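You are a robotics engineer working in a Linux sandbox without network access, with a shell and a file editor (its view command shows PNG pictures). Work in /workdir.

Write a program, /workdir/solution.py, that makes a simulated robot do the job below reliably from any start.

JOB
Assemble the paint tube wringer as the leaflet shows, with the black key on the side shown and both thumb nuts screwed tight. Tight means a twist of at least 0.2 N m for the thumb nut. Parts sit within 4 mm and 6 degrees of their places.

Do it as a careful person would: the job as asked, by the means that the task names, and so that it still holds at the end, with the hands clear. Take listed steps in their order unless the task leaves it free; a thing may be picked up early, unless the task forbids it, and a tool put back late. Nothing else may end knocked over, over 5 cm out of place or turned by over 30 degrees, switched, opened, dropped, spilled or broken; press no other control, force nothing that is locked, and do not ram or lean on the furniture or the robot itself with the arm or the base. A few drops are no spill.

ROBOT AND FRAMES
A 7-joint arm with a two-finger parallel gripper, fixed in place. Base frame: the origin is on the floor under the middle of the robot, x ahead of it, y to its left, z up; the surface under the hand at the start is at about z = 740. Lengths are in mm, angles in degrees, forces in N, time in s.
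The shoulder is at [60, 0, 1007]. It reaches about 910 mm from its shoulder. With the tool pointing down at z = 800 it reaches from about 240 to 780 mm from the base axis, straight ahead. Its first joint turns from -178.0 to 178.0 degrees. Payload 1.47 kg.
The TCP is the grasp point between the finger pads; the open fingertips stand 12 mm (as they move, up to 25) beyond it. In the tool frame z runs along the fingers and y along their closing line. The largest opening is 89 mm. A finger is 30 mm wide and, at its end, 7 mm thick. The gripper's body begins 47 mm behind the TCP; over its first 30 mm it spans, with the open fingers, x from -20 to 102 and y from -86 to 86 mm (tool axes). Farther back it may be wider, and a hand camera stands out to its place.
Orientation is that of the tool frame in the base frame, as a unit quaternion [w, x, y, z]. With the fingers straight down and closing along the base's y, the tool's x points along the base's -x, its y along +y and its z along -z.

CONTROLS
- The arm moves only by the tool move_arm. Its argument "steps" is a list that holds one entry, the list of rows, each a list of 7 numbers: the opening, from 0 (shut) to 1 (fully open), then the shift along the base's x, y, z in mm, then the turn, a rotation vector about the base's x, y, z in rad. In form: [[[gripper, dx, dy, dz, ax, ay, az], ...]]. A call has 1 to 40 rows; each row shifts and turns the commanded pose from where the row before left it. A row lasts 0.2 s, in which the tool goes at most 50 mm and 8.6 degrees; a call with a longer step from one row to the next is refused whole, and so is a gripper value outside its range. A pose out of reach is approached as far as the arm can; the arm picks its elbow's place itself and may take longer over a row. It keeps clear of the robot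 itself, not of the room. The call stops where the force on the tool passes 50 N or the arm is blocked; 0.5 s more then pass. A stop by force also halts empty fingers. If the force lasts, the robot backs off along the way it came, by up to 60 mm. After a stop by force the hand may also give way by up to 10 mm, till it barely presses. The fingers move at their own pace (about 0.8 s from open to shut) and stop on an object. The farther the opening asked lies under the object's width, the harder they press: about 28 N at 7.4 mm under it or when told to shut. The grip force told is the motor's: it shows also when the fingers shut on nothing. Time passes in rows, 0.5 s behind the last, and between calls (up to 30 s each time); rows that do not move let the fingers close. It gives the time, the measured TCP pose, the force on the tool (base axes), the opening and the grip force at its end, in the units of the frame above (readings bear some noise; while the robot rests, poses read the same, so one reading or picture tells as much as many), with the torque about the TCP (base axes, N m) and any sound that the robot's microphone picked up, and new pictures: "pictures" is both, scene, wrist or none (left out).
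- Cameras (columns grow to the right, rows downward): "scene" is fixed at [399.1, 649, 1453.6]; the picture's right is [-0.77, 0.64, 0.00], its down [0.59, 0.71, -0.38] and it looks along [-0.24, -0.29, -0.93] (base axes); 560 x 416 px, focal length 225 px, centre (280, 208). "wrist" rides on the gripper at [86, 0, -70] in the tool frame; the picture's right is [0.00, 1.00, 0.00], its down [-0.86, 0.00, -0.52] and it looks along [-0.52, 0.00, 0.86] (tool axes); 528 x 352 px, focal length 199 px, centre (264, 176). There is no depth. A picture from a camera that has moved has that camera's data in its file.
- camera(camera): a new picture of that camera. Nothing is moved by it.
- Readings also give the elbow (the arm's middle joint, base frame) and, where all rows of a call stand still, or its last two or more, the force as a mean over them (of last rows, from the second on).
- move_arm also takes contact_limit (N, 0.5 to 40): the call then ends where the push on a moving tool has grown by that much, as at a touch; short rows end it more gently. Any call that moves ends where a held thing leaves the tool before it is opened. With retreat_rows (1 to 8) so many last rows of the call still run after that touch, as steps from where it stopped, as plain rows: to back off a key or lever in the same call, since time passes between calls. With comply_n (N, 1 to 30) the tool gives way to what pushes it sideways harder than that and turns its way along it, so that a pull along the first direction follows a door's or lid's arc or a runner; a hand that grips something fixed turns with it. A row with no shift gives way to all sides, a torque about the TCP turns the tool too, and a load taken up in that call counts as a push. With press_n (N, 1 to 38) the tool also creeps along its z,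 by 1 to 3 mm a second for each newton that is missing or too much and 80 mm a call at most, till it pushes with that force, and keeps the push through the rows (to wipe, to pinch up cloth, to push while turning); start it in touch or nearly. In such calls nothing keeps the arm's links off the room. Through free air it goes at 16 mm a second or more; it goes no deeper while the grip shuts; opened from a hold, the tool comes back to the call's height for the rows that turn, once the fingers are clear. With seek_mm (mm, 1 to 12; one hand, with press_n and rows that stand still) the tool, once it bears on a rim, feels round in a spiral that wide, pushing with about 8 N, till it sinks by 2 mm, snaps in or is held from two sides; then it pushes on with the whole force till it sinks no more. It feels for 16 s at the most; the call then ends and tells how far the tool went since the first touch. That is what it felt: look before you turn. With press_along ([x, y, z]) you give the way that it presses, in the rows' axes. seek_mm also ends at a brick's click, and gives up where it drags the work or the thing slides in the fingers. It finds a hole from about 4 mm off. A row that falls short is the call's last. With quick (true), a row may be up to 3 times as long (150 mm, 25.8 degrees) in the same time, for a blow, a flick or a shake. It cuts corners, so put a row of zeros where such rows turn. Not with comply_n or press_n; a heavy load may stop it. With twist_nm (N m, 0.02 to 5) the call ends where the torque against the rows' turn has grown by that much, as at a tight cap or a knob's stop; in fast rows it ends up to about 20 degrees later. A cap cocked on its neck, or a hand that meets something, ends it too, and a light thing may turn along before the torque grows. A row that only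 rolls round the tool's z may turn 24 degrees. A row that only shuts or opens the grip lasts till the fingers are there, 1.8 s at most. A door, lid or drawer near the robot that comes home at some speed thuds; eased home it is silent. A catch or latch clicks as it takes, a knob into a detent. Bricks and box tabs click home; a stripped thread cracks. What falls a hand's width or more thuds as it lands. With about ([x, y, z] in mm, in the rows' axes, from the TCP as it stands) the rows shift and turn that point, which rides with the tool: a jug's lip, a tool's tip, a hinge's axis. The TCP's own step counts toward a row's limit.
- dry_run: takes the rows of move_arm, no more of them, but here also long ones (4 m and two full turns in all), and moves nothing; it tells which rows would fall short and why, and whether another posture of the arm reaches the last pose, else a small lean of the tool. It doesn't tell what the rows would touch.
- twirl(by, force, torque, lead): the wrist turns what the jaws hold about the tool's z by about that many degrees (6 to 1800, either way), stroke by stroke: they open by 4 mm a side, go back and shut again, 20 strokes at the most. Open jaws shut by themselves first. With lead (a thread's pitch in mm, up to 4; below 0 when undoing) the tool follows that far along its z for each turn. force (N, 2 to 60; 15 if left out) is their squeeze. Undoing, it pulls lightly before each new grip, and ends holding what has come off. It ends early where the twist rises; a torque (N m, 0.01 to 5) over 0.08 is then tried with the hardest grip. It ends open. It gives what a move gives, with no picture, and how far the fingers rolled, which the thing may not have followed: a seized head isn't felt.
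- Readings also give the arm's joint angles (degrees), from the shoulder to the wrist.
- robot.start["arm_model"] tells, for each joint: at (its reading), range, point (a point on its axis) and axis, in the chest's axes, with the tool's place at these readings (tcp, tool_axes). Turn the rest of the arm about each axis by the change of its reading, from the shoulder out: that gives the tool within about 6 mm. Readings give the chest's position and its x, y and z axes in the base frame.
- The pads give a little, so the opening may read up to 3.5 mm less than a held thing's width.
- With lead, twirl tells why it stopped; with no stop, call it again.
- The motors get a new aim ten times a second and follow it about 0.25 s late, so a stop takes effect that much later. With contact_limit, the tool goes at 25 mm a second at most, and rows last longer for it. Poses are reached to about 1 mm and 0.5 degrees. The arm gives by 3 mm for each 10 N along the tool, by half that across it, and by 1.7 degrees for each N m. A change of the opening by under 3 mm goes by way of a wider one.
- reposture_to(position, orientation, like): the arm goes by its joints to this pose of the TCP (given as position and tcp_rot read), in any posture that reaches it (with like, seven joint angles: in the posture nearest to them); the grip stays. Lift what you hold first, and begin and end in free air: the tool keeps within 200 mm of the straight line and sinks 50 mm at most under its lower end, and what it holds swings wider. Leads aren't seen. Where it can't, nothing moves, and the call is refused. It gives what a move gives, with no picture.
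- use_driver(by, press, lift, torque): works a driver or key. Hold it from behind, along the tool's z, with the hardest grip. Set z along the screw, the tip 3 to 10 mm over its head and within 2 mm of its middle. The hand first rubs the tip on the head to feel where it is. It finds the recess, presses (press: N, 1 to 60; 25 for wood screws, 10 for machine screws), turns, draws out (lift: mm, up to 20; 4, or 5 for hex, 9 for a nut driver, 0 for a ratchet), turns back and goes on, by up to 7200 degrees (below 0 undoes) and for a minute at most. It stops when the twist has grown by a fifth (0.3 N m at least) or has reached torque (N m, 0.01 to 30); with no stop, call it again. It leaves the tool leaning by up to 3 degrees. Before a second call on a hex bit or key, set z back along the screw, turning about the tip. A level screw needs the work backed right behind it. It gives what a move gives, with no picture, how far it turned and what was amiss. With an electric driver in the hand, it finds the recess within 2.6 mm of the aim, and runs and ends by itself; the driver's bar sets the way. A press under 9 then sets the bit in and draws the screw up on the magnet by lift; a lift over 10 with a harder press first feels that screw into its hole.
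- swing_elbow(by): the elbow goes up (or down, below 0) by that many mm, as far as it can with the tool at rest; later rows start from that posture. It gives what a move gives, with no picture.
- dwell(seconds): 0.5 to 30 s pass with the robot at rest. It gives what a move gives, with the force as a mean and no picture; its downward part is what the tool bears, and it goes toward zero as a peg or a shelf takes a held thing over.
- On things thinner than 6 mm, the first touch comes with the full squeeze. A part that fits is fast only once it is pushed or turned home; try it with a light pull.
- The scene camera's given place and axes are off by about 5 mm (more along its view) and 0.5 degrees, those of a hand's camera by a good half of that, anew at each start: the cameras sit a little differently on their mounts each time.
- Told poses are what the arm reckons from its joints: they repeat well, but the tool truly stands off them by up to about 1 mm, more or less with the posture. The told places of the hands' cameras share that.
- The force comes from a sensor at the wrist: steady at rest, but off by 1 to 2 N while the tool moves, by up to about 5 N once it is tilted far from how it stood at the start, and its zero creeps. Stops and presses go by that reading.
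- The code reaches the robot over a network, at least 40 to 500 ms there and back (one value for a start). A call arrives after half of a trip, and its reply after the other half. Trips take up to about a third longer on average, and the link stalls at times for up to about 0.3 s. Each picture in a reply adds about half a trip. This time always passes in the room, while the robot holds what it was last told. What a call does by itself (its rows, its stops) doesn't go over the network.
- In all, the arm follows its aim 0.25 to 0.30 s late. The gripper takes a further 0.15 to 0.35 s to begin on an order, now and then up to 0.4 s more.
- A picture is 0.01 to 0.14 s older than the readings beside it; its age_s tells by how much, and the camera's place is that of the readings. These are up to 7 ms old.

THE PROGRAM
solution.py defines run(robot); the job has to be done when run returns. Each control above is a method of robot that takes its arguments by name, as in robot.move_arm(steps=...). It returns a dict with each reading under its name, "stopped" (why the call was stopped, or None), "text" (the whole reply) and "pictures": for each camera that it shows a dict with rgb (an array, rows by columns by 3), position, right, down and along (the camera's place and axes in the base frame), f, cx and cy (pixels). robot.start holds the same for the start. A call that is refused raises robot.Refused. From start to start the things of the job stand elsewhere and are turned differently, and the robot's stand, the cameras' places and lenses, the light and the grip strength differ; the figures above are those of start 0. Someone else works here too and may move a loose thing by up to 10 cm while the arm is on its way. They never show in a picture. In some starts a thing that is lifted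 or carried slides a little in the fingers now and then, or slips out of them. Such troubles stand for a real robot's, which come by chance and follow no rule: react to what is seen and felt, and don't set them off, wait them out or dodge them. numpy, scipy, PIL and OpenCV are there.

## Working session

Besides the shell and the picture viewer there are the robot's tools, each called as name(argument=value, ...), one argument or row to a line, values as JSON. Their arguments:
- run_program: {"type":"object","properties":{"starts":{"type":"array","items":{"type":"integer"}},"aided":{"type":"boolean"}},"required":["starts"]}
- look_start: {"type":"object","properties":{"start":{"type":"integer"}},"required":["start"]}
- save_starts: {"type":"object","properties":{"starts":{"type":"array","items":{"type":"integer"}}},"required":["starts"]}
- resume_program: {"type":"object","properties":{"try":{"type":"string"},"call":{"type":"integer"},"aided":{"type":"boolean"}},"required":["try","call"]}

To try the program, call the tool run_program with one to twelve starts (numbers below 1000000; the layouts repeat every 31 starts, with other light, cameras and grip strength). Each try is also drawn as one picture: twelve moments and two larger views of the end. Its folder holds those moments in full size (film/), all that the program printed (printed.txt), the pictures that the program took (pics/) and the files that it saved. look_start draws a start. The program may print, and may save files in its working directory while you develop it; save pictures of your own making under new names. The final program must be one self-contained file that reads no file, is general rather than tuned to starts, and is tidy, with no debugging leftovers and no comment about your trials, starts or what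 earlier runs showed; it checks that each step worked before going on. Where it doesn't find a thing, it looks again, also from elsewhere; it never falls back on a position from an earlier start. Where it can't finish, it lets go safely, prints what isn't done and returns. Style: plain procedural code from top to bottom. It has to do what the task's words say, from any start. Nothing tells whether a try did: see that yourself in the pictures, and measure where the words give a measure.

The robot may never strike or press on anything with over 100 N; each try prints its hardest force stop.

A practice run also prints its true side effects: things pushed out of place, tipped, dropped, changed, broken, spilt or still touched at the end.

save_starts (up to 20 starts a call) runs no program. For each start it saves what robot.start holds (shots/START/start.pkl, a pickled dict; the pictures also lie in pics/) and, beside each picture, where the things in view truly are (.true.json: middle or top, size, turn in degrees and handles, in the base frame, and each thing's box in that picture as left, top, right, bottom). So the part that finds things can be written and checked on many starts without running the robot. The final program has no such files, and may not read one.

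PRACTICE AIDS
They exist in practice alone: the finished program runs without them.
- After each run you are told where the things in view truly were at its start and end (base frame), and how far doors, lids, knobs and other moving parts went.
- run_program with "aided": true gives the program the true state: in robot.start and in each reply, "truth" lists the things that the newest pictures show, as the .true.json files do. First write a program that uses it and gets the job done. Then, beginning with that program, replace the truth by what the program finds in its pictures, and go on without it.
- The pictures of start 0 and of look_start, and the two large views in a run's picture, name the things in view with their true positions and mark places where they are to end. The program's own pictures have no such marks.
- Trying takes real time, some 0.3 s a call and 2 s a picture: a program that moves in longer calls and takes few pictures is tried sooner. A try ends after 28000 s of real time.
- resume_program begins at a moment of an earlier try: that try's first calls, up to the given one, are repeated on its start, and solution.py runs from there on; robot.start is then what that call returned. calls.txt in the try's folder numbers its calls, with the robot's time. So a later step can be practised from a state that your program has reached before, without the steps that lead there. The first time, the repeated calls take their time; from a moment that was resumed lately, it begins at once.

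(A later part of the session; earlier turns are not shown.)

```bash
cd /workdir && cat src/d_see.py src/e_find.py
```

```text
# ---------------------------------------------------------------- pictures

def colour_maps(rgb):
    """Where the picture is red paint, brass, wood, fluted metal or black, judged against its greys."""
    soft = cv2.GaussianBlur(rgb, (0, 0), 0.7)
    top = soft.max(axis=2)
    greys = soft[(soft.min(axis=2) > 0.72 * top) & (top > 50) & (top < 250)]
    grey = np.median(greys, axis=0) if len(greys) > 500 else np.full(3, 128.0)
    balanced = (soft * grey.mean() / grey).astype(np.float32)
    hue, _, value = cv2.split(cv2.cvtColor(balanced, cv2.COLOR_RGB2HSV))
    hue = (hue + 180) % 360 - 180
    tint = (value - balanced.min(axis=2)) / (value + 15)
    light = rgb.mean(axis=2)
    ripple = np.abs(light - cv2.GaussianBlur(light, (0, 0), 1.5)) * (cv2.dilate(tint, np.ones((3, 3))) < 0.25)
    return {"red": (np.abs(hue) < 17) & (tint > 0.17),
            "brass": (hue > 34) & (hue < 66) & (tint > 0.2),
            "wood": (hue > 15) & (hue < 40) & (tint > 0.25),
            "metal": (cv2.GaussianBlur(ripple, (0, 0), 2) > 0.03 * grey.mean()) & (tint < 0.25),
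            "black": (value < 0.7 * grey.mean()) & (tint < 0.25)}


def make_view(picture, tool, opening):
    told = pose(picture["position"])
    told[:3, :3] = Rotation.from_matrix(np.c_[picture["right"], picture["down"], picture["along"]]).as_matrix()
    rgb = picture["rgb"].astype(np.float32)
    return SimpleNamespace(rgb=rgb, maps=colour_maps(rgb), told=told, camera=told, f=picture["f"],
                           centre=np.array([picture["cx"], picture["cy"]]) - 0.5,
                           tool=tool, hand=hand_shape(opening)[:9])


def look(job):
    """A fresh picture from the wrist camera at rest. The tool's pose is then reckoned from the camera's."""
    follow(job, [job.aim], pictures="wrist")
    view = make_view(job.reply["pictures"]["wrist"], job.tool, job.reply["opening"])
    view.camera = view.told @ job.mount
    if job.tool_from_camera is not None:
        view.tool = view.told @ job.tool_from_camera
        change = inverse(job.tool) @ view.tool
        job.bias, job.aim, job.tool = job.bias @ change, job.aim @ change, view.tool
    return view


def project(view, points):
    local = apply(inverse(view.camera), points)
    return view.centre + view.f * local[..., :2] / np.maximum(local[..., 2:], 1.0)


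def on_level(view, pixel, z):
    """The point at height z that shows at this pixel."""
    ray = view.camera[:3, :3] @ np.r_[(np.asarray(pixel) - view.centre) / view.f, 1]
    return view.camera[:3, 3] + ray * (z - view.camera[2, 3]) / min(ray[2], -0.05)


def paint(view, shape, T, plain=1):
    """The shape's silhouette: 1 for its coloured solids, plain for the others."""
    mask = np.zeros(view.rgb.shape[:2], np.uint8)
    solids = [(apply(T, corners(solid)), solid.plain) for solid in shape if not solid.hole]
    for points, is_plain in sorted(solids, key=lambda entry: entry[0][:, 2].max()):
        hull = cv2.convexHull(np.clip(project(view, points) * 16, -60000, 60000).astype(np.int32))
        cv2.fillConvexPoly(mask, hull, plain if is_plain else 1, shift=4)
    return mask


def in_sight(view, points, screens):
    """Which points are inside the picture and behind neither the hand nor one of the screens."""
    pixels = project(view, points)
    seen = ((pixels > 4) & (pixels < np.array(view.rgb.shape[1::-1]) - 5)).all(axis=1)
    for shape, T, grow in [(view.hand, view.tool, 1.5)] + [(thing.shape, thing.pose, 0.5) for thing in screens]:
        back = inverse(T)
        seen &= ~screened(shape, apply(back, view.camera[:3, 3]), apply(back, points), grow)
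    return seen


def match_edges(view, shape, T, span, screens):
    """Look across each visible model edge, up to span pixels, for an edge in the picture."""
    eye = apply(inverse(T), view.camera[:3, 3])
    local, tangents = outline(shape, eye, 2.5 * np.linalg.norm(eye) / view.f)
    points = apply(T, local)
    pixels = project(view, points)
    along = project(view, apply(T, local + 0.1 * tangents)) - pixels
    length = np.linalg.norm(along, axis=1)
    keep = ~screened(shape, eye, local, -0.15) & in_sight(view, points, screens)
    keep &= length > 0.025 * view.f / np.linalg.norm(eye)
    points, pixels, along = points[keep], pixels[keep], along[keep] / length[keep, None]
    normals = along[:, ::-1] * [-1, 1]
    if not keep.any():
        return points, normals, np.zeros(0), np.zeros(0)
    steps = np.arange(-span - 1, span + 1.01, 0.5)
    profile = 0
    for aside in (-1, 0, 1):
        at = (pixels[:, None] + steps[:, None] * normals[:, None] + aside * along[:, None]).astype(np.float32)
        profile = profile + cv2.remap(view.rgb, at, None, cv2.INTER_CUBIC, borderMode=cv2.BORDER_REPLICATE) / 3
    slope = np.linalg.norm(profile[:, 2:] - profile[:, :-2], axis=2)
    before, here, after, steps = slope[:, :-2], slope[:, 1:-1], slope[:, 2:], steps[2:-2]
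    merit = here * (here >= after) * (here > before) * np.exp(-(steps / span) ** 2)
    best = np.arange(len(points)), merit.argmax(axis=1)
    bend = np.minimum(before[best] - 2 * here[best] + after[best], -1e-6)
    offsets = steps[best[1]] + np.clip(0.25 * (before[best] - after[best]) / bend, -0.5, 0.5)
    weights = np.minimum(here[best] / 40, 1) * (here[best] > 8) * (merit[best] > 0)
    return points, normals, offsets, weights


def fit(views, shape, T, play, spans=(4, 3, 2, 1.5, 1.5), screens=(), axes=np.eye(4), mount_play=None):
    """Move a shape till its edges lie on those in the views. Returns its pose and the share of edges that do.

    play gives how far off T may be: three shifts and three turns, along the given axes. With
    mount_play the camera's place on its mount is adjusted too, in the views themselves.
    """
    spread = np.maximum(np.r_[play, np.zeros(6) if mount_play is None else mount_play], 1e-4)
    total, basis, share = np.zeros(12), axes[:3, :3], 0.0
    for span in spans:
        slopes, offsets, weights = [], [], []
        for view in views:
            points, normals, offset, weight = match_edges(view, shape, T, span, screens)
            local = apply(inverse(view.camera), points)
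            pull = np.c_[normals, -(normals * local[:, :2]).sum(axis=1) / local[:, 2]] * view.f / local[:, 2:]
            in_base = pull @ view.camera[:3, :3].T
            slopes.append(np.c_[in_base @ basis, np.radians(np.cross(points - T[:3, 3], in_base) @ basis),
                                -pull, -np.radians(np.cross(local, pull))])
            offsets.append(offset)
            weights.append(weight)
        slopes, offsets, weights = np.vstack(slopes), np.concatenate(offsets), np.concatenate(weights)
        if len(offsets) < 15:
            return T, 0.0
        change = np.zeros(12)
        for _ in range(6):
            trust = weights / (1 + ((offsets - slopes @ change) / max(0.5, span / 4)) ** 2)
            normal = slopes.T @ (slopes * trust[:, None]) + np.diag(4 / spread ** 2)
            change = np.linalg.solve(normal, slopes.T @ (trust * offsets) - 4 * total / spread ** 2)
        total += change
        share = np.mean((np.abs(offsets - slopes @ change) < 0.8) & (weights > 0))
        place = T[:3, 3] + basis @ change[:3]
        T = pose(turn=basis @ change[3:6]) @ T
        T[:3, 3] = place
        if mount_play is not None:
            for view in views:
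                view.camera = view.camera @ pose(change[6:9], change[9:])
    return T, share


def unseen(view, screens):
    """The pixels taken up by the hand and the screens."""
    mask = paint(view, view.hand, view.tool)
    for thing in screens:
        mask |= paint(view, thing.shape, thing.pose)
    return cv2.dilate(mask, np.ones((5, 5))) > 0


def overlap(view, shape, T, colour, blind, slide=0):
    """How well the silhouette covers the colour and nothing else, sliding it by up to so many pixels.

    Returns the best score, 0 to 1, and the pose that goes with it.
    """
    mask = paint(view, shape, T, plain=0)
    if mask.sum() < 40:
        return 0.0, T
    around = cv2.dilate(mask, np.ones((9, 9)))
    left, top, width, height = cv2.boundingRect(around)
    inside, around = (m[top:top + height, left:left + width].astype(np.float32) for m in (mask, around))
    window = np.s_[top:top + height + 2 * slide, left:left + width + 2 * slide]
    known, coloured = (np.pad(m, slide)[window].astype(np.float32) for m in (~blind, view.maps[colour] & ~blind))
    hits = cv2.matchTemplate(coloured, inside, cv2.TM_CCORR)
    area = np.maximum(cv2.matchTemplate(known, inside, cv2.TM_CCORR), 0.75 * inside.sum())
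    scores = hits / (area + cv2.matchTemplate(coloured, around, cv2.TM_CCORR) - hits)
    _, score, _, where = cv2.minMaxLoc(scores)
    moved = on_level(view, project(view, T[:3, 3]) + where - slide, T[2, 3])
    return score, shifted(T, moved - T[:3, 3])


def patches(view, colour, blind, least, most):
    """The middles, just above the table, of the patches of a colour with an area in this range (mm2)."""
    mask = cv2.morphologyEx((view.maps[colour] & ~blind).astype(np.uint8), cv2.MORPH_OPEN, np.ones((3, 3)))
    mask = cv2.morphologyEx(mask, cv2.MORPH_CLOSE, np.ones((3, 3)))
    _, _, stats, middles = cv2.connectedComponentsWithStats(mask)
    places = []
    for pixels, middle in zip(stats[1:, cv2.CC_STAT_AREA], middles[1:]):
        place = on_level(view, middle, TABLE + 15)
        distance = np.linalg.norm(place - view.camera[:3, 3])
        depth = apply(inverse(view.camera), place)[2]
        if least < pixels * depth ** 3 / distance / view.f ** 2 < most and distance < 2 * (view.camera[2, 3] - TABLE):
            places.append(place)
    return places


def search(view, kind, rest, symmetry, place, blind):
    """The best score and pose of a kind of thing that rests near a place in the given way."""
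    def lying(at, yaw):
        return pose((at[0], at[1], TABLE), UP * yaw) @ rest

    slide = int(0.35 * kind.size * view.f / apply(inverse(view.camera), place)[2]) + 3
    score, yaw = 0.0, 0
    for angles in (range(0, symmetry, 12), (0, -4, 4), (0, -2, 2)):
        tries = [(*overlap(view, kind.shape, lying(place, yaw + turn), kind.colour, blind, slide), yaw + turn)
                 for turn in angles if turn == 0 or symmetry > 1]
        score, T, yaw = max(tries, key=lambda entry: entry[0])
        place, slide = T[:3, 3], slide // 2 + 1
    return score, lying(place, yaw)


# ---------------------------------------------------------------- finding things

def kind_of(name, shape, colour, size, area, sure, rests, **more):
    """area: the range of its coloured patch; sure: the score that makes a sighting good;
    rests: its poses on the table, each with the turn that leaves its looks alike."""
    return SimpleNamespace(name=name, shape=shape, colour=colour, size=size, area=area, sure=sure, rests=rests, **more)


def turns(axis, step):
    return [pose(turn=np.eye(3)[axis] * angle) for angle in np.arange(0, 360, step)]


# A part has: alike, the turns that map it onto itself; pinches, each a pose whose y is a closing line,
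# with the width there; depths, how far the fingertips may go past that line, the best first.
FLIPS = [A @ B for A in turns(0, 180) for B in turns(2, 180)]
FRAME_KIND = kind_of("frame", FRAME, "red", 160, (5000, 70000), 0.5, [(pose(), 360)])
CRADLE_KIND = kind_of("cradle", CRADLE, "wood", 130, (2000, 30000), 0.25, [(pose(), 180)])
RIMMED_KIND = kind_of("rimmed roller", RIMMED_ROLLER, "metal", 100, (1200, 9000), 0.35,
                      [(pose(UP * 27), 180), (pose(UP * 15.5), 180)],
                      alike=[A @ B for A in turns(0, 7.5) for B in turns(2, 180)],
                      pinches=[(T, 26) for T in turns(0, 7.5)], depths=(8, 6))
KEY_KIND = kind_of("key roller", KEY_ROLLER, "metal", 100, (1200, 9000), 0.3,
                   [(pose(UP * 27), 180), (pose(UP * 14), 180)],
                   alike=turns(0, 180), pinches=[(T, 26) for T in turns(0, 7.5)], depths=(8, 6))
BLOCK_KIND = kind_of("bearing block", BLOCK, "brass", 35, (200, 2600), 0.42,
                     [(pose(UP * 16.5), 180), (pose(UP * 11, (90, 0, 0)), 180), (pose(UP * 10.25, (0, 90, 0)), 180)],
                     alike=FLIPS, pinches=[(T, 22 - n % 2) for n, T in enumerate(turns(2, 90))], depths=(2, -2, -6))
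PLATE_KIND = kind_of("bridge plate", PLATE, "red", 124, (2500, 12000), 0.45, [(pose(), 180)],
                     alike=turns(2, 180), pinches=[(pose(UP * 15) @ T, 14) for T in turns(2, 180)], depths=(6, 3, 0))
NUT_KIND = kind_of("thumb nut", NUT, "brass", 30, (200, 2000), 0.42,
                   [(pose(UP * 7), 1), (pose(UP * 12.5, (90, 0, 0)), 180)],
                   alike=[A @ B for A in turns(0, 180) for B in turns(2, 15)],
                   pinches=[(T, 25.5) for T in turns(2, 15)], depths=(4, 2, 0))
LOOSE_KINDS = [CRADLE_KIND, KEY_KIND, BLOCK_KIND, PLATE_KIND, NUT_KIND]
LEAFLET = [box(both(210), (0, 300), (-4, 0))]
LEAFLET_REST = pose(UP * 5, (60, 0, 0))
ON_TABLE = (5, 5, 0.5, 0.2, 0.2, 6)


def thing_at(kind, T, score=1.0):
    return SimpleNamespace(kind=kind, shape=kind.shape, pose=T, score=score)


def view_from(job, T):
    travel(job, T)
    return look(job)


def find_frame(job):
    """Sweep the camera along the table till the frame has been seen well and passed. Returns the views."""
    views, best = [], None
    for radius, facing in ((490, -90), (570, 90), (400, -50)):
        for bearing in (100, 72, 44, 16, -12, -40)[::-int(np.sign(facing))]:
            view = view_from(job, tool_pose(from_polar(radius, bearing, TABLE + 240), bearing + facing))
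            views.append(view)
            blind, in_view = unseen(view, []), False
            for place in patches(view, "red", blind, *FRAME_KIND.area):
                score, T = search(view, FRAME_KIND, *FRAME_KIND.rests[0], place, blind)
                if score > 0.6:
                    T, share = fit([view], FRAME, T, (10, 10, 5, 0, 0, 5))
                    in_view |= share > 0.55
                    if share > 0.55 and (best is None or score * share > best.score):
                        best = thing_at(FRAME_KIND, at_height(T, TABLE), score * share)
            if best is not None and not in_view:
                break
        if best is not None:
            job.frame = best
            return views
    raise RuntimeError("the frame was not found")


def survey_pose(place, heading, z):
    """A pose over a place, drawn in and turned as far as the arm needs."""
    radius, bearing = polar(place)
    spin = np.clip((bearing - heading) % 360 - 180, -155, 155)
    return tool_pose(from_polar(np.clip(radius, 330, 650), bearing, z), bearing - spin - 180)


def calibrate(job, earlier):
    """See the frame from all round, to learn its place and how the camera truly sits. Returns the views."""
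    middle, views = apply(job.frame.pose, (0, -15, 0)), []
    headings = yaw_of(job.frame.pose) + np.array([0, 60, 120, 180, 240, 300])
    poses = [survey_pose(middle + 35 * (-1) ** n * direction(heading), heading, TRAVEL_Z)
             for n, heading in enumerate(headings)]
    for T in sorted(poses, key=wrist_spin):
        views.append(view_from(job, T))
    T, _ = fit(views, FRAME, job.frame.pose, (10, 10, 0, 0, 0, 4), (10, 8, 6, 4, 3), mount_play=(5, 5, 5, 0.5, 0.5, 0.5))
    T, share = fit(views, FRAME, T, (3, 3, 0, 0, 0, 1), (2, 1.5, 1.5), mount_play=(2, 2, 2, 0.3, 0.3, 0.3))
    if share < 0.6:
        raise RuntimeError("the frame could not be measured")
    job.frame.pose, job.mount = T, inverse(views[0].told) @ views[0].camera
    tools = np.array([inverse(view.told) @ view.tool for view in views])
    job.tool_from_camera = pose(tools[:, :3, 3].mean(axis=0), Rotation.from_matrix(tools[:, :3, :3]).mean().as_rotvec(degrees=True))
    for view in earlier:
        view.camera = view.told @ job.mount
    return views


def find_leaflet(job, views):
    """The leaflet stands behind the frame; it is known by its eight red drawings and the white between them."""
    columns = np.array([-152, -50, 51, 153])
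    red = [(x + dx, y + dy, 0) for x in columns for y in (56, 182) for dx in (-24, 0, 24) for dy in (-20, 0, 20)]
    white = [(x + dx, y, 0) for x in columns for dx in (-25, 25) for y in (2, 125, 245)]
    white += [(x, y, 0) for x in (-250, -225, -203, -101, 0, 101, 203, 225, 250) for y in (75, 95, 200, 220)]
    marks = apply(LEAFLET_REST, red + white)
    maps = []
    for view in views:
        known = ~unseen(view, [job.frame])
        redness = cv2.GaussianBlur((view.maps["red"] & known).astype(np.float32), (0, 0), 3)
        maps.append(np.dstack([redness * known, known]).astype(np.float32))
    T = job.frame.pose @ pose((0, 230, 0))
    for wide, deep, turn, step, turn_step in ((280, 154, 48, 14, 6), (15, 15, 8, 3, 2)):
        grid = np.mgrid[-wide:wide + 1:step, -deep:deep + 1:step, 0:1].reshape(3, -1).T
        places, best = apply(T, grid), (-1, None)
        for yaw in yaw_of(T) + np.arange(-turn, turn + 1, turn_step):
            points = places[:, None] + apply(pose(turn=UP * yaw), marks)
            sums = sum(cv2.remap(m, project(view, points).astype(np.float32), None, cv2.INTER_NEAREST)
                       for view, m in zip(views, maps))
            redness = sums[..., 0] / (sums[..., 1] + 0.1)
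            scores = redness[:, :len(red)].mean(axis=1) - redness[:, len(red):].mean(axis=1)
            if scores.max() > best[0]:
                best = scores.max(), pose(places[scores.argmax()], UP * yaw)
        score, T = best
    T, _ = fit(views, LEAFLET, T @ LEAFLET_REST, (20, 20, 0, 0, 0, 8), (16, 12, 8, 6, 4, 3, 2), [job.frame])
    return SimpleNamespace(shape=LEAFLET, pose=T, score=score)


def witnesses(views, shape, T, screens):
    """The nearest few views that show most of a thing."""
    points = apply(T, np.vstack([corners(solid) for solid in shape]))
    seeing = [view for view in views if in_sight(view, points, screens).mean() > 0.7]
    return sorted(seeing, key=lambda view: apart(view.camera, T))[:4]


def key_seen(views, T):
    """From 0 to 1, how well a key shows where a key roller at T would have it: by its outline and its blackness."""
    edges = [match_edges(view, KEY_ROLLER[2:], T, 3, ())[2:] for view in views]
    outlined = sum(np.sum((np.abs(offsets) < 1.5) * weights) for offsets, weights in edges)
    pixels = [view.maps["black"][(paint(view, [KEY], T) > 0) & ~view.blind] for view in views]
    return np.sqrt(outlined / (sum(len(offsets) for offsets, _ in edges) + 3) * max(p.sum() / (p.size + 10) for p in pixels))


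def examine(views, kind, T, screens):
    """Fit a thing that seems to lie at T to all the views, and score it from 0 to 1."""
    views = witnesses(views, kind.shape, T, screens)
    if not views:
        return thing_at(kind, T, 0.0)
    slid = [overlap(view, kind.shape, T, kind.colour, view.blind, 5) for view in views]
    weights = [score ** 4 / apart(view.camera, T) ** 2 + 1e-12 for view, (score, _) in zip(views, slid)]
    T = shifted(T, np.average([moved[:3, 3] for _, moved in slid], axis=0, weights=weights) - T[:3, 3])
    starts = [T] + [T @ pose((x, 0, 0)) for x in (-4, 4) if kind.colour == "metal"]
    T, share = max((fit(views, kind.shape, T, ON_TABLE, screens=screens) for T in starts), key=lambda entry: entry[1])
    cover = np.mean([overlap(view, kind.shape, T, kind.colour, view.blind)[0] for view in views])
    return thing_at(kind, T, share * cover)


def examine_roller(views, T, screens):
    """Which of the two rollers lies at T, and which way round."""
    T = examine(views, KEY_KIND, T, screens).pose
    near = sorted(views, key=lambda view: apart(view.camera, T))[:4]
    (_, _), (key, T) = sorted(((key_seen(near, P), P) for P in (T, T @ pose(turn=UP * 180))), key=lambda entry: entry[0])
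    keyed, rimmed = examine(views, KEY_KIND, T, screens), examine(views, RIMMED_KIND, T, screens)
    dbg("roller", T[:3, 3], key, keyed.score, rimmed.score) if max(keyed.score, rimmed.score) > 0.3 else 0  # DEV
    return keyed if keyed.score + 0.6 * (key - 0.35) > rimmed.score else rimmed


def sightings(views, screens, middle, radius):
    """The loose things that the views show within radius of middle, the surest first."""
    found = []
    for view in views:
        view.blind = unseen(view, screens)
    for kind in LOOSE_KINDS:
        spots = [(place, view) for view in views for place in patches(view, kind.colour, view.blind, *kind.area)
                 if np.linalg.norm(place[:2] - middle[:2]) < radius]
        tried = []
        for place, view in sorted(spots, key=lambda spot: np.linalg.norm(spot[0] - spot[1].camera[:3, 3])):
            for rest, symmetry in kind.rests:
                settled = any(thing.score > 0.6 and thing.kind.colour == kind.colour
                              and np.linalg.norm(thing.pose[:3, 3] - place) < 0.6 * kind.size for thing in found)
                if settled or sum(np.linalg.norm(place - other) < 0.4 * kind.size for other in tried) >= 2:
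                    break
                score, T = search(view, kind, rest, symmetry, place, view.blind)
                if score > 0.35:
                    found.append(examine_roller(views, T, screens) if kind is KEY_KIND else examine(views, kind, T, screens))
            tried.append(place)
    things = []
    for thing in sorted(found, key=lambda thing: -thing.score):
        doubled = any(other.kind.colour == thing.kind.colour and apart(other.pose, thing.pose) < 0.4 * thing.kind.size + 5
                      for other in things)
        if thing.score > 0.7 * thing.kind.sure and not doubled:
            things.append(thing)
    return things


def fixed_things(job):
    return [job.frame, job.leaflet] + job.fitted


def take_stock(job, views, middle, radius):
    """Bring the list of loose things up to date within radius of middle."""
    seen = sightings(views, fixed_things(job), middle, radius)
    kept = [thing for thing in job.loose
            if not (np.linalg.norm(thing.pose[:2, 3] - middle[:2]) < radius - 30
                    and witnesses(views, thing.shape, thing.pose, fixed_things(job)))
            and not any(other.kind.colour == thing.kind.colour and apart(other.pose, thing.pose) < 25 for other in seen)]
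    job.loose = seen + kept
    print("   stock", *["%s %.2f (%.0f %.0f %.0f);" % (t.kind.name[:3], t.score, *apply(inverse(job.frame.pose), t.pose[:3, 3])) for t in seen])  # DEV
    return seen


def inspect(job, place):
    """Look at a place on the table from two sides. Returns the views and the loose things seen there."""
    radius, bearing = polar(place)
    headings = bearing + (np.array([-65, 65]) if radius > 640 else np.array([-110, 110]))
    poses = [survey_pose(place + 15 * direction(heading), heading, TRAVEL_Z) for heading in headings]
    poses.sort(key=lambda T: abs(wrist_spin(T) - job.reply["joint angles"][6]))
    views = [view_from(job, T) for T in poses]
    return views, take_stock(job, views, place, 170)


def locate(job, kind):
    """A loose thing of this kind, freshly seen from near by, and those views. Looks all round if need be."""
    lookouts = [apply(job.frame.pose, (x, y, 0)) for x, y in
                ((-200, 0), (-100, -150), (100, -150), (250, -50), (150, 100), (-50, 110), (-380, -50), (400, 0))]
    visited = []
    while True:
        hints = [thing for thing in job.loose
                 if thing.kind is kind or (thing.kind is CRADLE_KIND and kind.colour == "metal")]
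        hints.sort(key=lambda thing: -thing.score)
        places = [place for place in [thing.pose[:3, 3] for thing in hints] + lookouts
                  if all(np.linalg.norm((place - other)[:2]) > 40 for other in visited)]
        if not places:
            raise RuntimeError(f"no {kind.name} was found")
        visited.append(places[0])
        views, seen = inspect(job, places[0])
        for thing in seen:
            if thing.kind is kind and thing.score > kind.sure and np.linalg.norm((thing.pose[:3, 3] - places[0])[:2]) < 110:
                return thing, views


def read_key_side(job):
    """1 if the leaflet's view from above has the black key on the right, -1 if on the left."""
    xs, ys = np.meshgrid(np.arange(100, 204, 1.0), np.arange(64, 86, 1.0))
    points = apply(job.leaflet.pose, np.dstack([xs, ys, 0 * xs]))
    foot = apply(job.leaflet.pose, (152, 0, 0))
    for aside in (-35, 35, -70, 70):
        heading = yaw_of(job.leaflet.pose) + 90 + aside
        view = view_from(job, survey_pose(foot - 90 * direction(heading), heading, TRAVEL_Z))
        if in_sight(view, points.reshape(-1, 3), [job.frame]).mean() > 0.97:
            red = cv2.remap(view.rgb[..., 0], project(view, points).astype(np.float32), None, cv2.INTER_LINEAR)
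            columns = np.convolve(red.mean(axis=0), np.ones(7) / 7, "same")[3:-3]
            left, right = columns[:25].min(), columns[-25:].min()
            print("   key side", aside, left, right)  # DEV
            if min(left, right) < 0.7 * max(left, right):
                return 1 if right < left else -1
    raise RuntimeError("the key's side could not be read from the leaflet")
```

```bash
cd /workdir && cat src/f_plan.py src/g_work.py dev/devlib.py dev/main1.py dev/main3.py dev/build.sh dev/t_common.py
```

```text
# ---------------------------------------------------------------- choosing grasps

STAND_OFF = 55


def hand_points(opening):
    """Points all over the hand, in the tool's axes; its bulky parts are taken a little larger."""
    points = []
    for number, solid in enumerate(hand_shape(opening)):
        grow, step = (0, 3.5) if number < 4 else (3, 8)
        lo, hi = solid.lo - grow, solid.hi + grow
        unit = np.stack(np.meshgrid(*[np.linspace(0, 1, int(size / step) + 2) for size in hi - lo]), -1).reshape(-1, 3)
        points.append(lo + unit[((unit == 0) | (unit == 1)).any(axis=1)] * (hi - lo))
    return np.vstack(points)


def gap(points, things, enough=10.0):
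    """The least distance from the points to the things, but no more than enough."""
    least = enough
    for thing in things:
        solids = [solid for solid in thing.shape if not solid.hole]
        local = apply(inverse(thing.pose), points)
        lo, hi = np.min([solid.lo for solid in solids], axis=0), np.max([solid.hi for solid in solids], axis=0)
        local = local[((local > lo - enough) & (local < hi + enough)).all(axis=1)]
        for solid in solids if len(local) else []:
            off, half = np.abs(local - (solid.lo + solid.hi) / 2), (solid.hi - solid.lo) / 2
            out = off - half
            if solid.axis is not None:
                a, b = (solid.axis + 1) % 3, (solid.axis + 2) % 3
                out[:, a], out[:, b] = np.hypot(off[:, a], off[:, b]) - half[a], 0
            least = min(least, np.linalg.norm(np.maximum(out, 0), axis=1).min())
    return least


def grasps_of(thing):
    """The grasps that the arm can reach, each as the tool's pose in the thing's axes, the cheapest first."""
    grasps = []
    for pinch, width in thing.kind.pinches:
        for pitch in np.arange(0, 360, 7.5):
            axes = pinch @ pose(turn=(0, pitch, 0))
            lean, slant = lean_of(thing.pose @ axes), abs((pitch + 90) % 180 - 90)
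            if lean > 53 or (thing.kind.size > 50 and slant > 30):
                continue
            for rank, depth in enumerate(thing.kind.depths):
                for aside in (0, -8, 8):
                    G = axes @ pose((aside, 0, depth - tip_reach(width)))
                    if in_reach(thing.pose @ G):
                        cost = lean / 10 + slant / 10 + rank + abs(aside) / 4
                        grasps.append(SimpleNamespace(pose=G, width=width, cost=cost))
    return sorted(grasps, key=lambda grasp: grasp.cost)


def choose_grasp(job, thing, goals, drop=0, most_lean=45):
    """The best way to take a thing and set it down at one of the goals, letting go at most drop above it.

    Returns the grasp with its goal, the height of letting go and the openings; None if there is no way.
    """
    others = fixed_things(job) + [other for other in job.loose if other is not thing]
    goals = np.array([goal @ turn for goal in goals for turn in thing.kind.alike])
    hands, best = {}, None

    def room(T, opening, things):
        if opening not in hands:
            hands[opening] = hand_points(opening)
        points = apply(T, hands[opening])
        return min(gap(points, things), points[:, 2].min() - TABLE)

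    for grasp in grasps_of(thing):
        if best is not None and grasp.cost >= best.cost:
            break
        tools = goals @ grasp.pose
        leans = lean_of(tools)
        usable = [n for n in np.argsort(leans) if leans[n] <= most_lean and in_reach(shifted(tools[n], UP * 30))]
        if not usable:
            continue
        T = thing.pose @ grasp.pose
        if room(T, grasp.width + 14, [thing]) < 1.5:
            continue
        way = [T, backed(T, 20), backed(T, STAND_OFF), shifted(backed(T, STAND_OFF), UP * 40)]
        spare, opening = max((min(room(P, opening, others) for P in way) - (opening < grasp.width + 14), opening)
                             for opening in (grasp.width + 14, grasp.width + 7))
        if spare < 1:
            continue
        for n in usable[:12]:
            heights = (height for height in range(drop + 1)
                       if room(shifted(tools[n], UP * height), grasp.width + 7, others) >= 1.5)
            height = next(heights, None)
            if height is not None:
                cost = grasp.cost + leans[n] / 10 + height / 6 + max(2.5 - spare, 0) + 3 * (opening < grasp.width + 14)
                cost += abs(wrist_spin(tools[n]) - wrist_spin(T)) / 360 + (abs(wrist_spin(tools[n])) > 150)
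                if best is None or cost < best.cost:
                    best = SimpleNamespace(pose=grasp.pose, width=grasp.width, opening=opening,
                                           goal=goals[n], drop=height, cost=cost)
    return best


def staging_poses(job, thing):
    """Upright poses for a thing on a free spot near the frame, where the hand can come straight down."""
    others = fixed_things(job) + [other for other in job.loose if other is not thing]
    spots = [apply(job.frame.pose, (x, y, 0)) for x in range(-180, 201, 20) for y in range(-160, 121, 20)]
    spots = [spot for spot in spots if 380 < polar(spot)[0] < 660]
    spot = max(spots, key=lambda spot: gap(np.array([spot + UP * 15]), others, 80)
               - 0.05 * np.linalg.norm(spot - thing.pose[:3, 3]))
    return [pose(spot, UP * yaw) @ thing.kind.rests[0][0] for yaw in range(0, thing.kind.rests[0][1], 30)]


# ---------------------------------------------------------------- picking and placing

def dbg(*a):  # DEV
    np.set_printoptions(suppress=True, linewidth=200)  # DEV
    print("  ", *[np.round(x, 2) if isinstance(x, (float, np.ndarray)) else x[:45] if isinstance(x, str) else x for x in a])  # DEV


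def delta(A, B):  # DEV
    return np.r_[B[:3, 3] - A[:3, 3], turn_between(A, B)]  # DEV


def others_than(job, thing):
    return fixed_things(job) + [other for other in job.loose if other is not thing and other.kind is not CRADLE_KIND]


def holding(job):
    return job.held is not None and -5 < job.reply["opening"] - job.held.width < 3


def fit_in_hand(job, view):
    """The pose, in the tool's axes, in which the view shows the held thing, and the share of edges that agree."""
    held = job.held
    T, share = fit([view], held.shape, job.tool @ held.seen, (4, 0.5, 4, 0.5, 6, 0.5), (6, 4, 3, 2, 1.5, 1.5), axes=job.tool)
    return inverse(job.tool) @ T, share


def pick(job, thing, views, grasp):
    """Take a thing after a last look at it. Returns whether it is in the fingers and lifted."""
    kind, screens = thing.kind, others_than(job, thing)
    job.grip = grasp.opening / FULL_OPENING
    stop = travel(job, backed(thing.pose @ grasp.pose, STAND_OFF))
    view = look(job)
    view.blind = unseen(view, screens)
    seen = examine([view], kind, thing.pose, screens)
    dbg("pre", stop, seen.score, delta(thing.pose, seen.pose))
    if stop or seen.score < 0.8 * kind.sure or apart(seen.pose, thing.pose) > 5:
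        return False
    thing.pose, share = fit(views + [view] * 2, kind.shape, seen.pose, (3, 3, 1, 0.3, 0.3, 3), (2, 1.5, 1.5), screens)
    dbg("multi", share, delta(seen.pose, thing.pose), thing.pose[:3, 3], yaw_of(thing.pose))
    T = thing.pose @ grasp.pose
    stop = settle(job, backed(T, 45)) or move(job, T, 5, contact_limit=4)
    if stop:
        dbg("down", stop, delta(T, job.tool), job.reply["ft_force"])
        move(job, backed(job.aim, 40))
        return False
    set_opening(job, 0)
    view = look(job)
    placed, share = fit([view], kind.shape, thing.pose, (2, 2, 0.1, 0.3, 0.3, 3), (4, 3, 2, 1.5, 1.5), screens)
    in_hand = inverse(job.tool) @ placed
    job.held = SimpleNamespace(kind=kind, shape=kind.shape, width=grasp.width, pose=in_hand, seen=in_hand)
    dbg("shut", job.reply["opening"], job.reply["ft_force"], share, delta(inverse(grasp.pose), in_hand))
    if not holding(job):
        let_go(job, grasp.opening)
        return False
    job.held.seen, share = fit_in_hand(job, view)
    dbg("free fit", share, delta(in_hand, job.held.seen))
    job.loose.remove(thing)
    lifted = shifted(job.aim, UP * 12)
    stop = follow(job, line(job.aim, lifted, 6) + line(lifted, backed(lifted, 35), 15))
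    seen, share = fit_in_hand(job, look(job))
    dbg("lifted", stop, job.reply["opening"], share, delta(job.held.seen, seen))
    return holding(job)


def let_go(job, opening):
    set_opening(job, opening)
    job.held = None
    move(job, backed(job.aim, 45), 15)


def aim_at(job, seat):
    """Look at the frame and the held thing. Returns the tool's pose that puts it into the seat (frame's axes)."""
    view = look(job)
    held = job.held
    seen, share = fit_in_hand(job, view)
    dbg("in hand", job.reply["opening"], share, delta(held.seen, seen))
    screens = job.fitted + [thing_at(held.kind, job.tool @ seen)]
    frame, share = fit([view], FRAME, job.frame.pose, (1.5, 1.5, 1, 0.1, 0.1, 0.3), (3, 2, 1.5, 1.5), screens)
    dbg("frame", share, delta(job.frame.pose, frame))
    return frame @ seat @ inverse(held.pose)


def insert(job, grasp, clear, entry):
    """Lower the held thing into its seat: from clear above it, feeling its way from entry above it."""
    seat = inverse(job.frame.pose) @ grasp.goal
    stop = travel(job, shifted(grasp.goal @ inverse(job.held.pose), UP * clear))
    if not holding(job):
        dbg("lost", stop)
        return False
    T = aim_at(job, seat)
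    for off in [(0, 0)] + [r * direction(a)[:2] for r in (1.2, 2.4) for a in range(0, 360, 60)]:
        goal = shifted(T, np.r_[off, 0])
        settle(job, shifted(goal, UP * (entry + 3)))
        stop = move(job, at_height(job.aim, goal[2, 3] + (grasp.drop or -2)), 5, contact_limit=4)
        dbg("lowered", off, stop, (job.tool[:3, 3] - T[:3, 3]) @ job.frame.pose[:3, :3], job.reply["ft_force"])
        if job.tool[2, 3] - T[2, 3] < grasp.drop + 3:
            let_go(job, grasp.width + 7)
            return True
        move(job, at_height(job.aim, T[2, 3] + entry + 3))
    return False


def set_down(job, grasp):
    T = grasp.goal @ inverse(job.held.pose)
    kind = job.held.kind
    stop = travel(job, shifted(T, UP * 12)) or move(job, shifted(T, -UP * 3), 4, contact_limit=3)
    dbg("set down", stop, job.tool[:3, 3] - T[:3, 3])
    let_go(job, grasp.width + 10)
    job.loose.append(thing_at(kind, grasp.goal))


def sits(job, kind, seat):
    """Whether two views show a part in its seat."""
    place = seat[:3, 3]
    bearing = polar(place)[1]
    views = [view_from(job, survey_pose(place, bearing + aside, TRAVEL_Z)) for aside in (-130, 130)]
    T, share = fit(views, kind.shape, seat, (3, 3, 3, 1, 3, 3), screens=[job.frame] + job.fitted)
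    dbg("sits", share, delta(seat, T))
    return True


def assemble(job, kind, seat, clear, entry, drop=0, most_lean=45):
    seat = job.frame.pose @ seat
    for _ in range(6):
        print(kind.name, round(job.reply["time_s"]))
        thing, views = locate(job, kind)
        grasp = choose_grasp(job, thing, [seat], drop, most_lean)
        direct = grasp is not None
        grasp = grasp or choose_grasp(job, thing, staging_poses(job, thing), 0, 53)
        if grasp is None:
            raise RuntimeError(f"the {kind.name} lies where the hand cannot take it")
        dbg("grasp", direct, grasp.cost, lean_of(thing.pose @ grasp.pose), lean_of(grasp.goal @ grasp.pose), grasp.drop)
        if not pick(job, thing, views, grasp):
            continue
        if not direct:
            set_down(job, grasp)
        elif insert(job, grasp, clear, entry) and sits(job, kind, seat):
            job.fitted.append(thing_at(kind, seat))
            return
    raise RuntimeError(f"the {kind.name} could not be put in")


def survey(job):
    views = find_frame(job)
    views += calibrate(job, views)
    job.leaflet = find_leaflet(job, views)
    take_stock(job, views, job.frame.pose[:3, 3], 420)


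import pickle
KINDS={k.name:k for k in (CRADLE_KIND,RIMMED_KIND,KEY_KIND,BLOCK_KIND,PLATE_KIND,NUT_KIND)}
def save(job,name):
    d=dict(frame=job.frame.pose,mount=job.mount,leaflet=job.leaflet.pose,loose=[(t.kind.name,t.pose,t.score) for t in job.loose],fitted=[(t.kind.name,t.pose) for t in job.fitted],
      tfc=job.tool_from_camera,bias=job.bias,grip=job.grip,held=None if job.held is None else (job.held.kind.name,job.held.width,job.held.pose,job.held.seen),t=job.reply['time_s'])
    pickle.dump(d,open(name+'.pkl','wb')); print('saved',name,job.reply['time_s'])
def load(robot,path):
    d=pickle.loads(path) if isinstance(path,bytes) else pickle.load(open(path,'rb'))
    job=SimpleNamespace(robot=robot,grip=d['grip'],mount=d['mount'],bias=d['bias'],tool_from_camera=d['tfc'],frame=thing_at(FRAME_KIND,d['frame']),leaflet=SimpleNamespace(shape=LEAFLET,pose=d['leaflet']),
      loose=[thing_at(KINDS[n],T,s) for n,T,s in d['loose']],fitted=[thing_at(KINDS[n],T) for n,T in d['fitted']],held=None)
    if d['held']:
        n,w,P,S=d['held']; job.held=SimpleNamespace(kind=KINDS[n],shape=KINDS[n].shape,width=w,pose=P,seen=S)
    take_reply(job,robot.start); return job
def new_job(robot):
    job = SimpleNamespace(robot=robot, grip=1.0, mount=np.eye(4), bias=np.eye(4), tool_from_camera=None, loose=[], fitted=[], held=None)
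    take_reply(job, robot.start); return job
def run(robot):
    import time; t0=time.time()
    job=new_job(robot)
    survey(job)
    side = read_key_side(job)
    save(job,'s0')
    assemble(job, RIMMED_KIND, pose(UP * 34), 105, 82, 22)
    assemble(job, KEY_KIND, pose(UP * 60, UP * (90 - 90 * side)), 79, 54, 10)
    for x in (50, -50):
        assemble(job, BLOCK_KIND, pose((x, 0, 81.5)), 45, 35, 6)
    assemble(job, PLATE_KIND, pose(UP * POST_TOP), 33, 21)
    save(job,'s1')
    seat=pose((50,-17,127.7))
    thing, views = locate(job, NUT_KIND)
    grasp=choose_grasp(job,thing,[job.frame.pose@seat],0,1)
    pick(job,thing,views,grasp)
    seat=inverse(job.frame.pose)@grasp.goal
    travel(job, shifted(grasp.goal @ inverse(job.held.pose), UP * 10))
    T=aim_at(job,seat)
    settle(job,shifted(T,UP*3))
    save(job,'s2')
    stop=move(job,shifted(T,-UP*16),2,contact_limit=4)
    dbg(stop,job.tool[:3,3]-T[:3,3],job.reply['ft_force'])
    look(job)
    save(job,'s3')
    print('real',time.time()-t0,'cpu',time.process_time())
STD={'time_s','position','tcp_rot','elbow','chest position','chest axes','text','pictures','joint angles','mean force','truth','finger_force'}
def show(r): print({k:v for k,v in r.items() if k not in STD}, r['joint angles'][6], r['position'], r['time_s'])
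def tr(job):
    look(job); print('   ',[(t['name'][:6],t['centre'],t['yaw']) for t in job.reply['truth'] if t['name'] in('thumb nut','bridge plate') and t['centre'][2]>800])
def run(robot):
    job=load(robot,'/workdir/runs/013_start0/s3.pkl'); job.grip=38.7/89
    tr(job)
    for tq in (0.06,0.12,0.2,0.3,0.4,0.5,0.7):
        r=robot.twirl(by=270,force=15,lead=1.0,torque=tq); print(tq,r['stopped'],r['fingers rolled'],r['strokes'],r['joint angles'][6],r['position'],r['time_s'],[k for k in r if k not in STD and k not in ('stopped','ft_force','torque','opening','fingers rolled','strokes')])
        take_reply(job,r); job.grip=r['opening']/89
        tr(job)
#!/bin/sh
cd /workdir; cat src/*.py dev/devlib.py $1 > solution.py; python3 -m py_compile solution.py
import sys, json, glob, pickle, time
from PIL import Image
for f in sorted(glob.glob('/workdir/src/*.py')): exec(compile(open(f).read(),f,'exec'))
np.set_printoptions(precision=2,suppress=True,linewidth=150)
MOUNT=np.eye(4); MOUNT[:3,:3]=np.array([[0,1,0],[-.8541,0,-.52],[-.52,0,.8541]]).T; MOUNT[:3,3]=[86.3,0,-69.6]
def loadv(path,opening=89,mount=np.eye(4)):
    c=json.load(open(path.replace('.png','.json'))); c['rgb']=np.array(Image.open(path).convert('RGB'))
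    v=make_view(c,np.eye(4),opening); v.tool=v.told@inverse(MOUNT); v.camera=v.told@mount; v.path=path; return v
def overlay(v,items,sc=1,crop=None,screens=()):
    im=cv2.resize(v.rgb.astype(np.uint8),None,fx=sc,fy=sc,interpolation=cv2.INTER_CUBIC); al=[]
    for shape,T,*col in items:
        uv=project(v,match_edges(v,shape,T,2,screens)[0]); al.append(uv)
        for u in uv: cv2.circle(im,tuple(((u+.5)*sc).astype(int)),1 if sc>2 else 0,col[0] if col else (0,255,0),-1)
    if crop and len(np.vstack(al)):
        al=np.vstack(al); a=np.maximum((al.min(0)-crop)*sc,0).astype(int); b=((al.max(0)+crop)*sc).astype(int); im=im[a[1]:b[1],a[0]:b[0]]
    return im
def classes(v):
    o=np.full(v.rgb.shape,110,np.uint8)
    for k,c in (('black',(0,0,0)),('metal',(0,255,255)),('wood',(120,70,20)),('red',(255,0,0)),('brass',(255,255,0))): o[v.maps[k]]=c
    o[unseen(v,[])]//=2; o[unseen(v,[]),2]=160
    return o
def tile(ims,path='/workdir/dev/a.png',W=1600):
    rows=[];cur=[];w=0
    for i in ims:
        if w+i.shape[1]>W and cur: rows.append(cur);cur=[];w=0
        cur.append(i);w+=i.shape[1]
    rows.append(cur);W=max(sum(i.shape[1] for i in r) for r in rows)
    o=np.zeros((sum(max(i.shape[0] for i in r) for r in rows),W,3),np.uint8);y=0
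    for r in rows:
        x=0
        for i in r: o[y:y+i.shape[0],x:x+i.shape[1]]=i;x+=i.shape[1]
        y+=max(i.shape[0] for i in r)
    Image.fromarray(o).save(path)
def sp(T): return f"{T[:3,3]} yaw {yaw_of(T):.1f} tilt {np.degrees(np.arccos(min(1,T[2,2]))):.1f}"
def truth(s):
    out=[]
    for f in sorted(glob.glob(f'/workdir/shots/{s%31}/pics/*.true.json')):
        for t in json.load(open(f))['things']:
            if not any(t['name']==u['name'] and t['centre']==u['centre'] for u in out): out.append(t)
    return out
def survey(d):
    F,M,L=pickle.load(open(d+'/out.pkl','rb'))[:3]
    return F,M,L,[loadv(p,89,M) for p in sorted(glob.glob(d+'/pics/*_wrist.png'))[1:]]
```

```bash
cd /workdir && ls runs | tail -30; ls runs/013_start0 runs/016_start0; tail -60 runs/013_start0/printed.txt | cut -c1-200; cat dev/sheet.py
```

```text
002_start1
004_start0
005_start0
006_start0
007_start0
008_start1
008_start13
008_start28
008_start6
009_start0
009_start1
009_start14
009_start15
009_start19
009_start22
009_start25
009_start28
009_start29
009_start30
009_start6
009_start8
010_start0
011_start0
012_start0
013_start0
014_start0
015_start0
016_start0
runs/013_start0:
calls.txt
film
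film.png
pics
printed.txt
s0.pkl
s1.pkl
s2.pkl
s3.pkl
solution.py

runs/016_start0:
calls.txt
film
film.png
pics
printed.txt
solution.py
   multi 0.75 [ 0.59 -0.71 -0.54 -0.05 -0.03  0.13] [242.54 459.05 766.61] -61.07
   shut 25.5 [0.1, -0.3, 0.8] 0.62 [-0.52  0.12  0.02  0.09  0.    0.44]
   free fit 0.64 [-0.59  0.07  1.43 -0.05 -0.94  0.02]
   lifted None 25.5 0.68 [ 0.23  0.13 -0.75 -0.05  0.49  0.02]
   in hand 25.5 0.66 [-0.22  0.03  0.18 -0.05 -0.04 -0.05]
   frame 0.88 [ 0.28 -0.62 -0.24  0.02  0.01 -0.  ]
   lowered (0, 0) stopped in row 12: the force on the tool chan [-1.28 -0.26  0.82] [0.4, 0.1, 0.3]
   sits 0.67 [-0.09  0.69  0.02  0.01 -0.31 -1.24]
bearing block 192
   stock thu 0.77 (71 120 7); bea 0.75 (1 83 16);
   grasp True 2.68 7.5 7.5 0
   pre None 0.9 [-0.19 -0.02 -0.   -0.    0.01 -0.23]
   multi 0.94 [ 0.08 -0.01  0.01  0.01  0.01 -0.07] [501.18 393.62 756.46] 57.71
   shut 21.1 [0.1, -0.3, 0.4] 0.8 [-0.67  0.4   0.08  0.05 -0.08 -0.91]
   free fit 0.85 [-0.85  0.    0.73  0.06 -0.17 -0.03]
   lifted None 21.1 0.86 [-0.12  0.01  0.14  0.06  0.3  -0.02]
   in hand 21.1 0.87 [-0.73  0.    0.63  0.03  2.69  0.03]
   frame 0.65 [-0.25 -0.64 -0.22 -0.01 -0.01  0.01]
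   lowered (0, 0) stopped in row 8: the force on the tool chang [ 0.12 -0.3   0.69] [-0.2, 0.2, 0.9]
   sits 0.84 [-0.24 -0.43  0.78 -0.33  0.39 -0.92]
bearing block 242
   stock bri 0.94 (186 -50 -0); thu 0.80 (129 -174 7); bea 0.68 (267 -93 17);
   grasp True 0.14 0.0 0.0 0
   pre None 0.87 [-0.19 -0.32  0.   -0.    0.   -0.03]
   multi 0.9 [ 0.15  0.23  0.34 -0.02  0.01 -0.03] [564.15  80.69 756.87] 146.48
   shut 20.9 [0.4, 0.0, 0.4] 0.81 [-0.63  0.1  -0.39 -0.1  -0.07 -0.17]
   free fit 0.83 [-0.1   0.   -0.12 -0.06 -0.94 -0.01]
   lifted None 20.9 0.78 [-0.13  0.    0.03 -0.05 -0.3   0.01]
   in hand 20.9 0.85 [-1.21  0.17  1.32  0.04  0.68  0.  ]
   frame 0.74 [ 0.04 -0.11 -0.07 -0.   -0.   -0.02]
   lowered (0, 0) stopped in row 8: the force on the tool chang [-0.07  0.19  0.81] [0.2, -0.3, 1.1]
   sits 0.86 [ 0.51 -0.35  1.05 -0.03 -0.28 -0.62]
bridge plate 288
   stock bri 0.90 (186 -50 0); thu 0.74 (129 -174 7);
   grasp True 0.17 0.03 0.0 0
   pre None 0.77 [0.33 0.43 0.13 0.   0.01 0.13]
   multi 0.85 [-0.11 -0.19  0.34 -0.04  0.02 -0.09] [537.26 168.84 740.5 ] 54.33
   shut 14.1 [0.3, -0.3, 0.4] 0.82 [-0.04  0.13  0.36 -0.29  0.01  0.25]
   free fit 0.79 [-0.05 -0.    0.31 -0.03  0.09 -0.01]
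   lifted None 14.1 0.82 [-0.06  0.01  0.02  0.    0.05  0.  ]
   in hand 14.1 0.79 [-0.06 -0.04  0.1   0.02 -0.09  0.01]
   frame 0.94 [-0.17  0.04 -0.14 -0.01 -0.01  0.01]
   lowered (0, 0) stopped in row 3: the force on the tool chang [ 0.1   0.53 18.67] [0.6, 0.0, -0.9]
   lowered [1.2 0. ] stopped in row 3: the force on the tool chang [ 0.31  0.75 18.27] [0.1, -0.4, -0.9]
   lowered [0.6  1.04] stopped in row 3: the force on the tool chang [-0.25  1.59 20.38] [0.6, 0.1, -0.7]
   lowered [-0.6   1.04] stopped in row 6: the force on the tool chang [-0.75  0.11  0.97] [0.6, -0.1, -0.8]
   sits 0.67 [ 0.09  0.75  0.01  0.2  -0.38 -0.2 ]
saved s1 356.6
   stock thu 0.80 (71 120 7);
   pre None 0.65 [-0.23  0.58 -0.    0.   -0.   -0.  ]
   multi 0.83 [ 0.04 -0.35  0.44  0.01  0.   -0.  ] [576.15 370.11 747.47] -0.0
   shut 26.0 [0.6, -0.1, 0.8] 0.74 [-0.78  0.01  0.64 -0.   -0.06  0.41]
   free fit 0.75 [ 0.27  0.01 -0.19 -0.01  0.6  -0.  ]
   lifted None 26.0 0.72 [ 0.17 -0.03 -0.03  0.01  0.63 -0.  ]
   in hand 26.0 0.73 [ 0.08  0.   -0.19 -0.02 -0.46  0.  ]
   frame 0.87 [-0.24  0.03 -0.07  0.01 -0.   -0.  ]
saved s2 392.0
   stopped in row 7: the force on the tool chang [-0.12  0.06 -7.73] [0.4, -0.1, 1.1]
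saved s3 395.0
real 361.26887559890747 cpu 51.259152625
import sys, numpy as np
from PIL import Image, ImageDraw
# usage: sheet.py out scale cols files...
out=sys.argv[1]; sc=float(sys.argv[2]); cols=int(sys.argv[3]); fs=sys.argv[4:]
ims=[Image.open(f).convert('RGB') for f in fs]
w=max(i.width for i in ims); h=max(i.height for i in ims)
W,H=int(w*sc),int(h*sc)
rows=(len(ims)+cols-1)//cols
o=Image.new('RGB',(W*cols,H*rows))
for k,(i,f) in enumerate(zip(ims,fs)):
    j=i.resize((int(i.width*sc),int(i.height*sc)),Image.LANCZOS)
    ImageDraw.Draw(j).text((3,3),f.split('/')[-1],fill=(255,255,0))
    o.paste(j,((k%cols)*W,(k//cols)*H))
o.save(out)
```

View /workdir/start0/pics/000_scene.png

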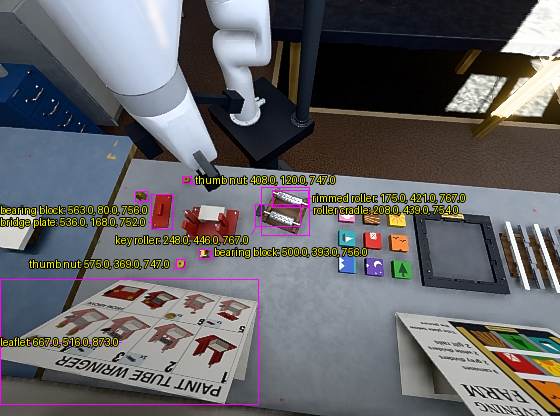

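```bash
cd /workdir && ls runs/013_start0/pics | tail -5; ls runs/016_start0/pics runs/016_start0/film; cat runs/016_start0/printed.txt | cut -c1-250; tail -20 runs/014_start0/calls.txt | cut -c1-200; python3 dev/sheet.py dev/a.png 1.5 2 $(ls runs/013_start0/pics/*wrist.png | tail -3) $(ls runs/016_start0/pics/*wrist.png | tail -1)
```

```text
217_wrist.png
219_wrist.json
219_wrist.png
222_wrist.json
222_wrist.png
runs/016_start0/film:
00_556s.png
01_556s.png
02_597s.png
03_597s.png
04_597s.png
05_668s.png
06_668s.png
07_719s.png
08_719s.png
09_719s.png
10_741s.png
11_741s.png

runs/016_start0/pics:
243_wrist.json
243_wrist.png
244_wrist.json
244_wrist.png
246_wrist.json
246_wrist.png
249_wrist.json
249_wrist.png
251_wrist.json
251_wrist.png
254_wrist.json
254_wrist.png
256_wrist.json
256_wrist.png
259_wrist.json
259_wrist.png
261_wrist.json
261_wrist.png
    [('bridge', [439.0, 335.0, 852.0], -45.0), ('thumb ', [464.0, 287.0, 853.0], -92.0)]
0.06 the twist at the wrist rose to the torque asked for 159.0 3 66.8 [464.1, 287.1, 879.2] 583.5 []
    [('bridge', [439.0, 335.0, 852.0], -45.0), ('thumb ', [464.0, 287.0, 853.0], 75.0)]
0.12 the twist at the wrist rose to the torque asked for 1.0 2 67.7 [463.9, 287.3, 879.2] 597.1 []
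    [('bridge', [439.0, 335.0, 852.0], -45.0), ('thumb ', [464.0, 287.0, 853.0], 74.0)]
0.2 the twist at the wrist rose to the torque asked for 1.0 2 76.2 [463.7, 287.5, 879.2] 610.7 []
    [('bridge', [439.0, 335.0, 852.0], -45.0), ('thumb ', [464.0, 287.0, 853.0], 66.0)]
0.3 None 270.0 7 4.0 [464.7, 285.9, 877.6] 668.3 []
    [('bridge', [439.0, 335.0, 852.0], -45.0), ('thumb ', [464.0, 287.0, 853.0], 59.0)]
0.4 None 270.0 3 91.8 [464.1, 287.1, 878.6] 690.1 []
    [('bridge', [439.0, 335.0, 852.0], -45.0), ('thumb ', [464.0, 287.0, 853.0], 58.0)]
0.5 None 270.0 3 2.0 [465.3, 286.1, 879.4] 719.3 []
    [('bridge', [439.0, 335.0, 852.0], -45.0), ('thumb ', [464.0, 287.0, 853.0], 57.0)]
0.7 None 270.0 3 90.2 [464.9, 286.5, 879.9] 740.4 []
    [('bridge', [439.0, 335.0, 852.0], -45.0), ('thumb ', [464.0, 287.0, 853.0], 56.0)]
187 387.1 s move_arm
188 390.1 s move_arm
189 391.0 s move_arm
190 392.0 s move_arm
191 394.1 s move_arm
192 395.0 s move_arm
193 411.3 s twirl
194 412.2 s move_arm
195 440.3 s twirl
196 441.2 s move_arm
197 469.3 s twirl
198 470.2 s move_arm
199 498.3 s twirl
200 499.2 s move_arm
201 526.9 s twirl
202 527.8 s move_arm
203 556.2 s twirl
204 557.0 s move_arm
205 613.9 s twirl
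206 614.8 s move_arm
```

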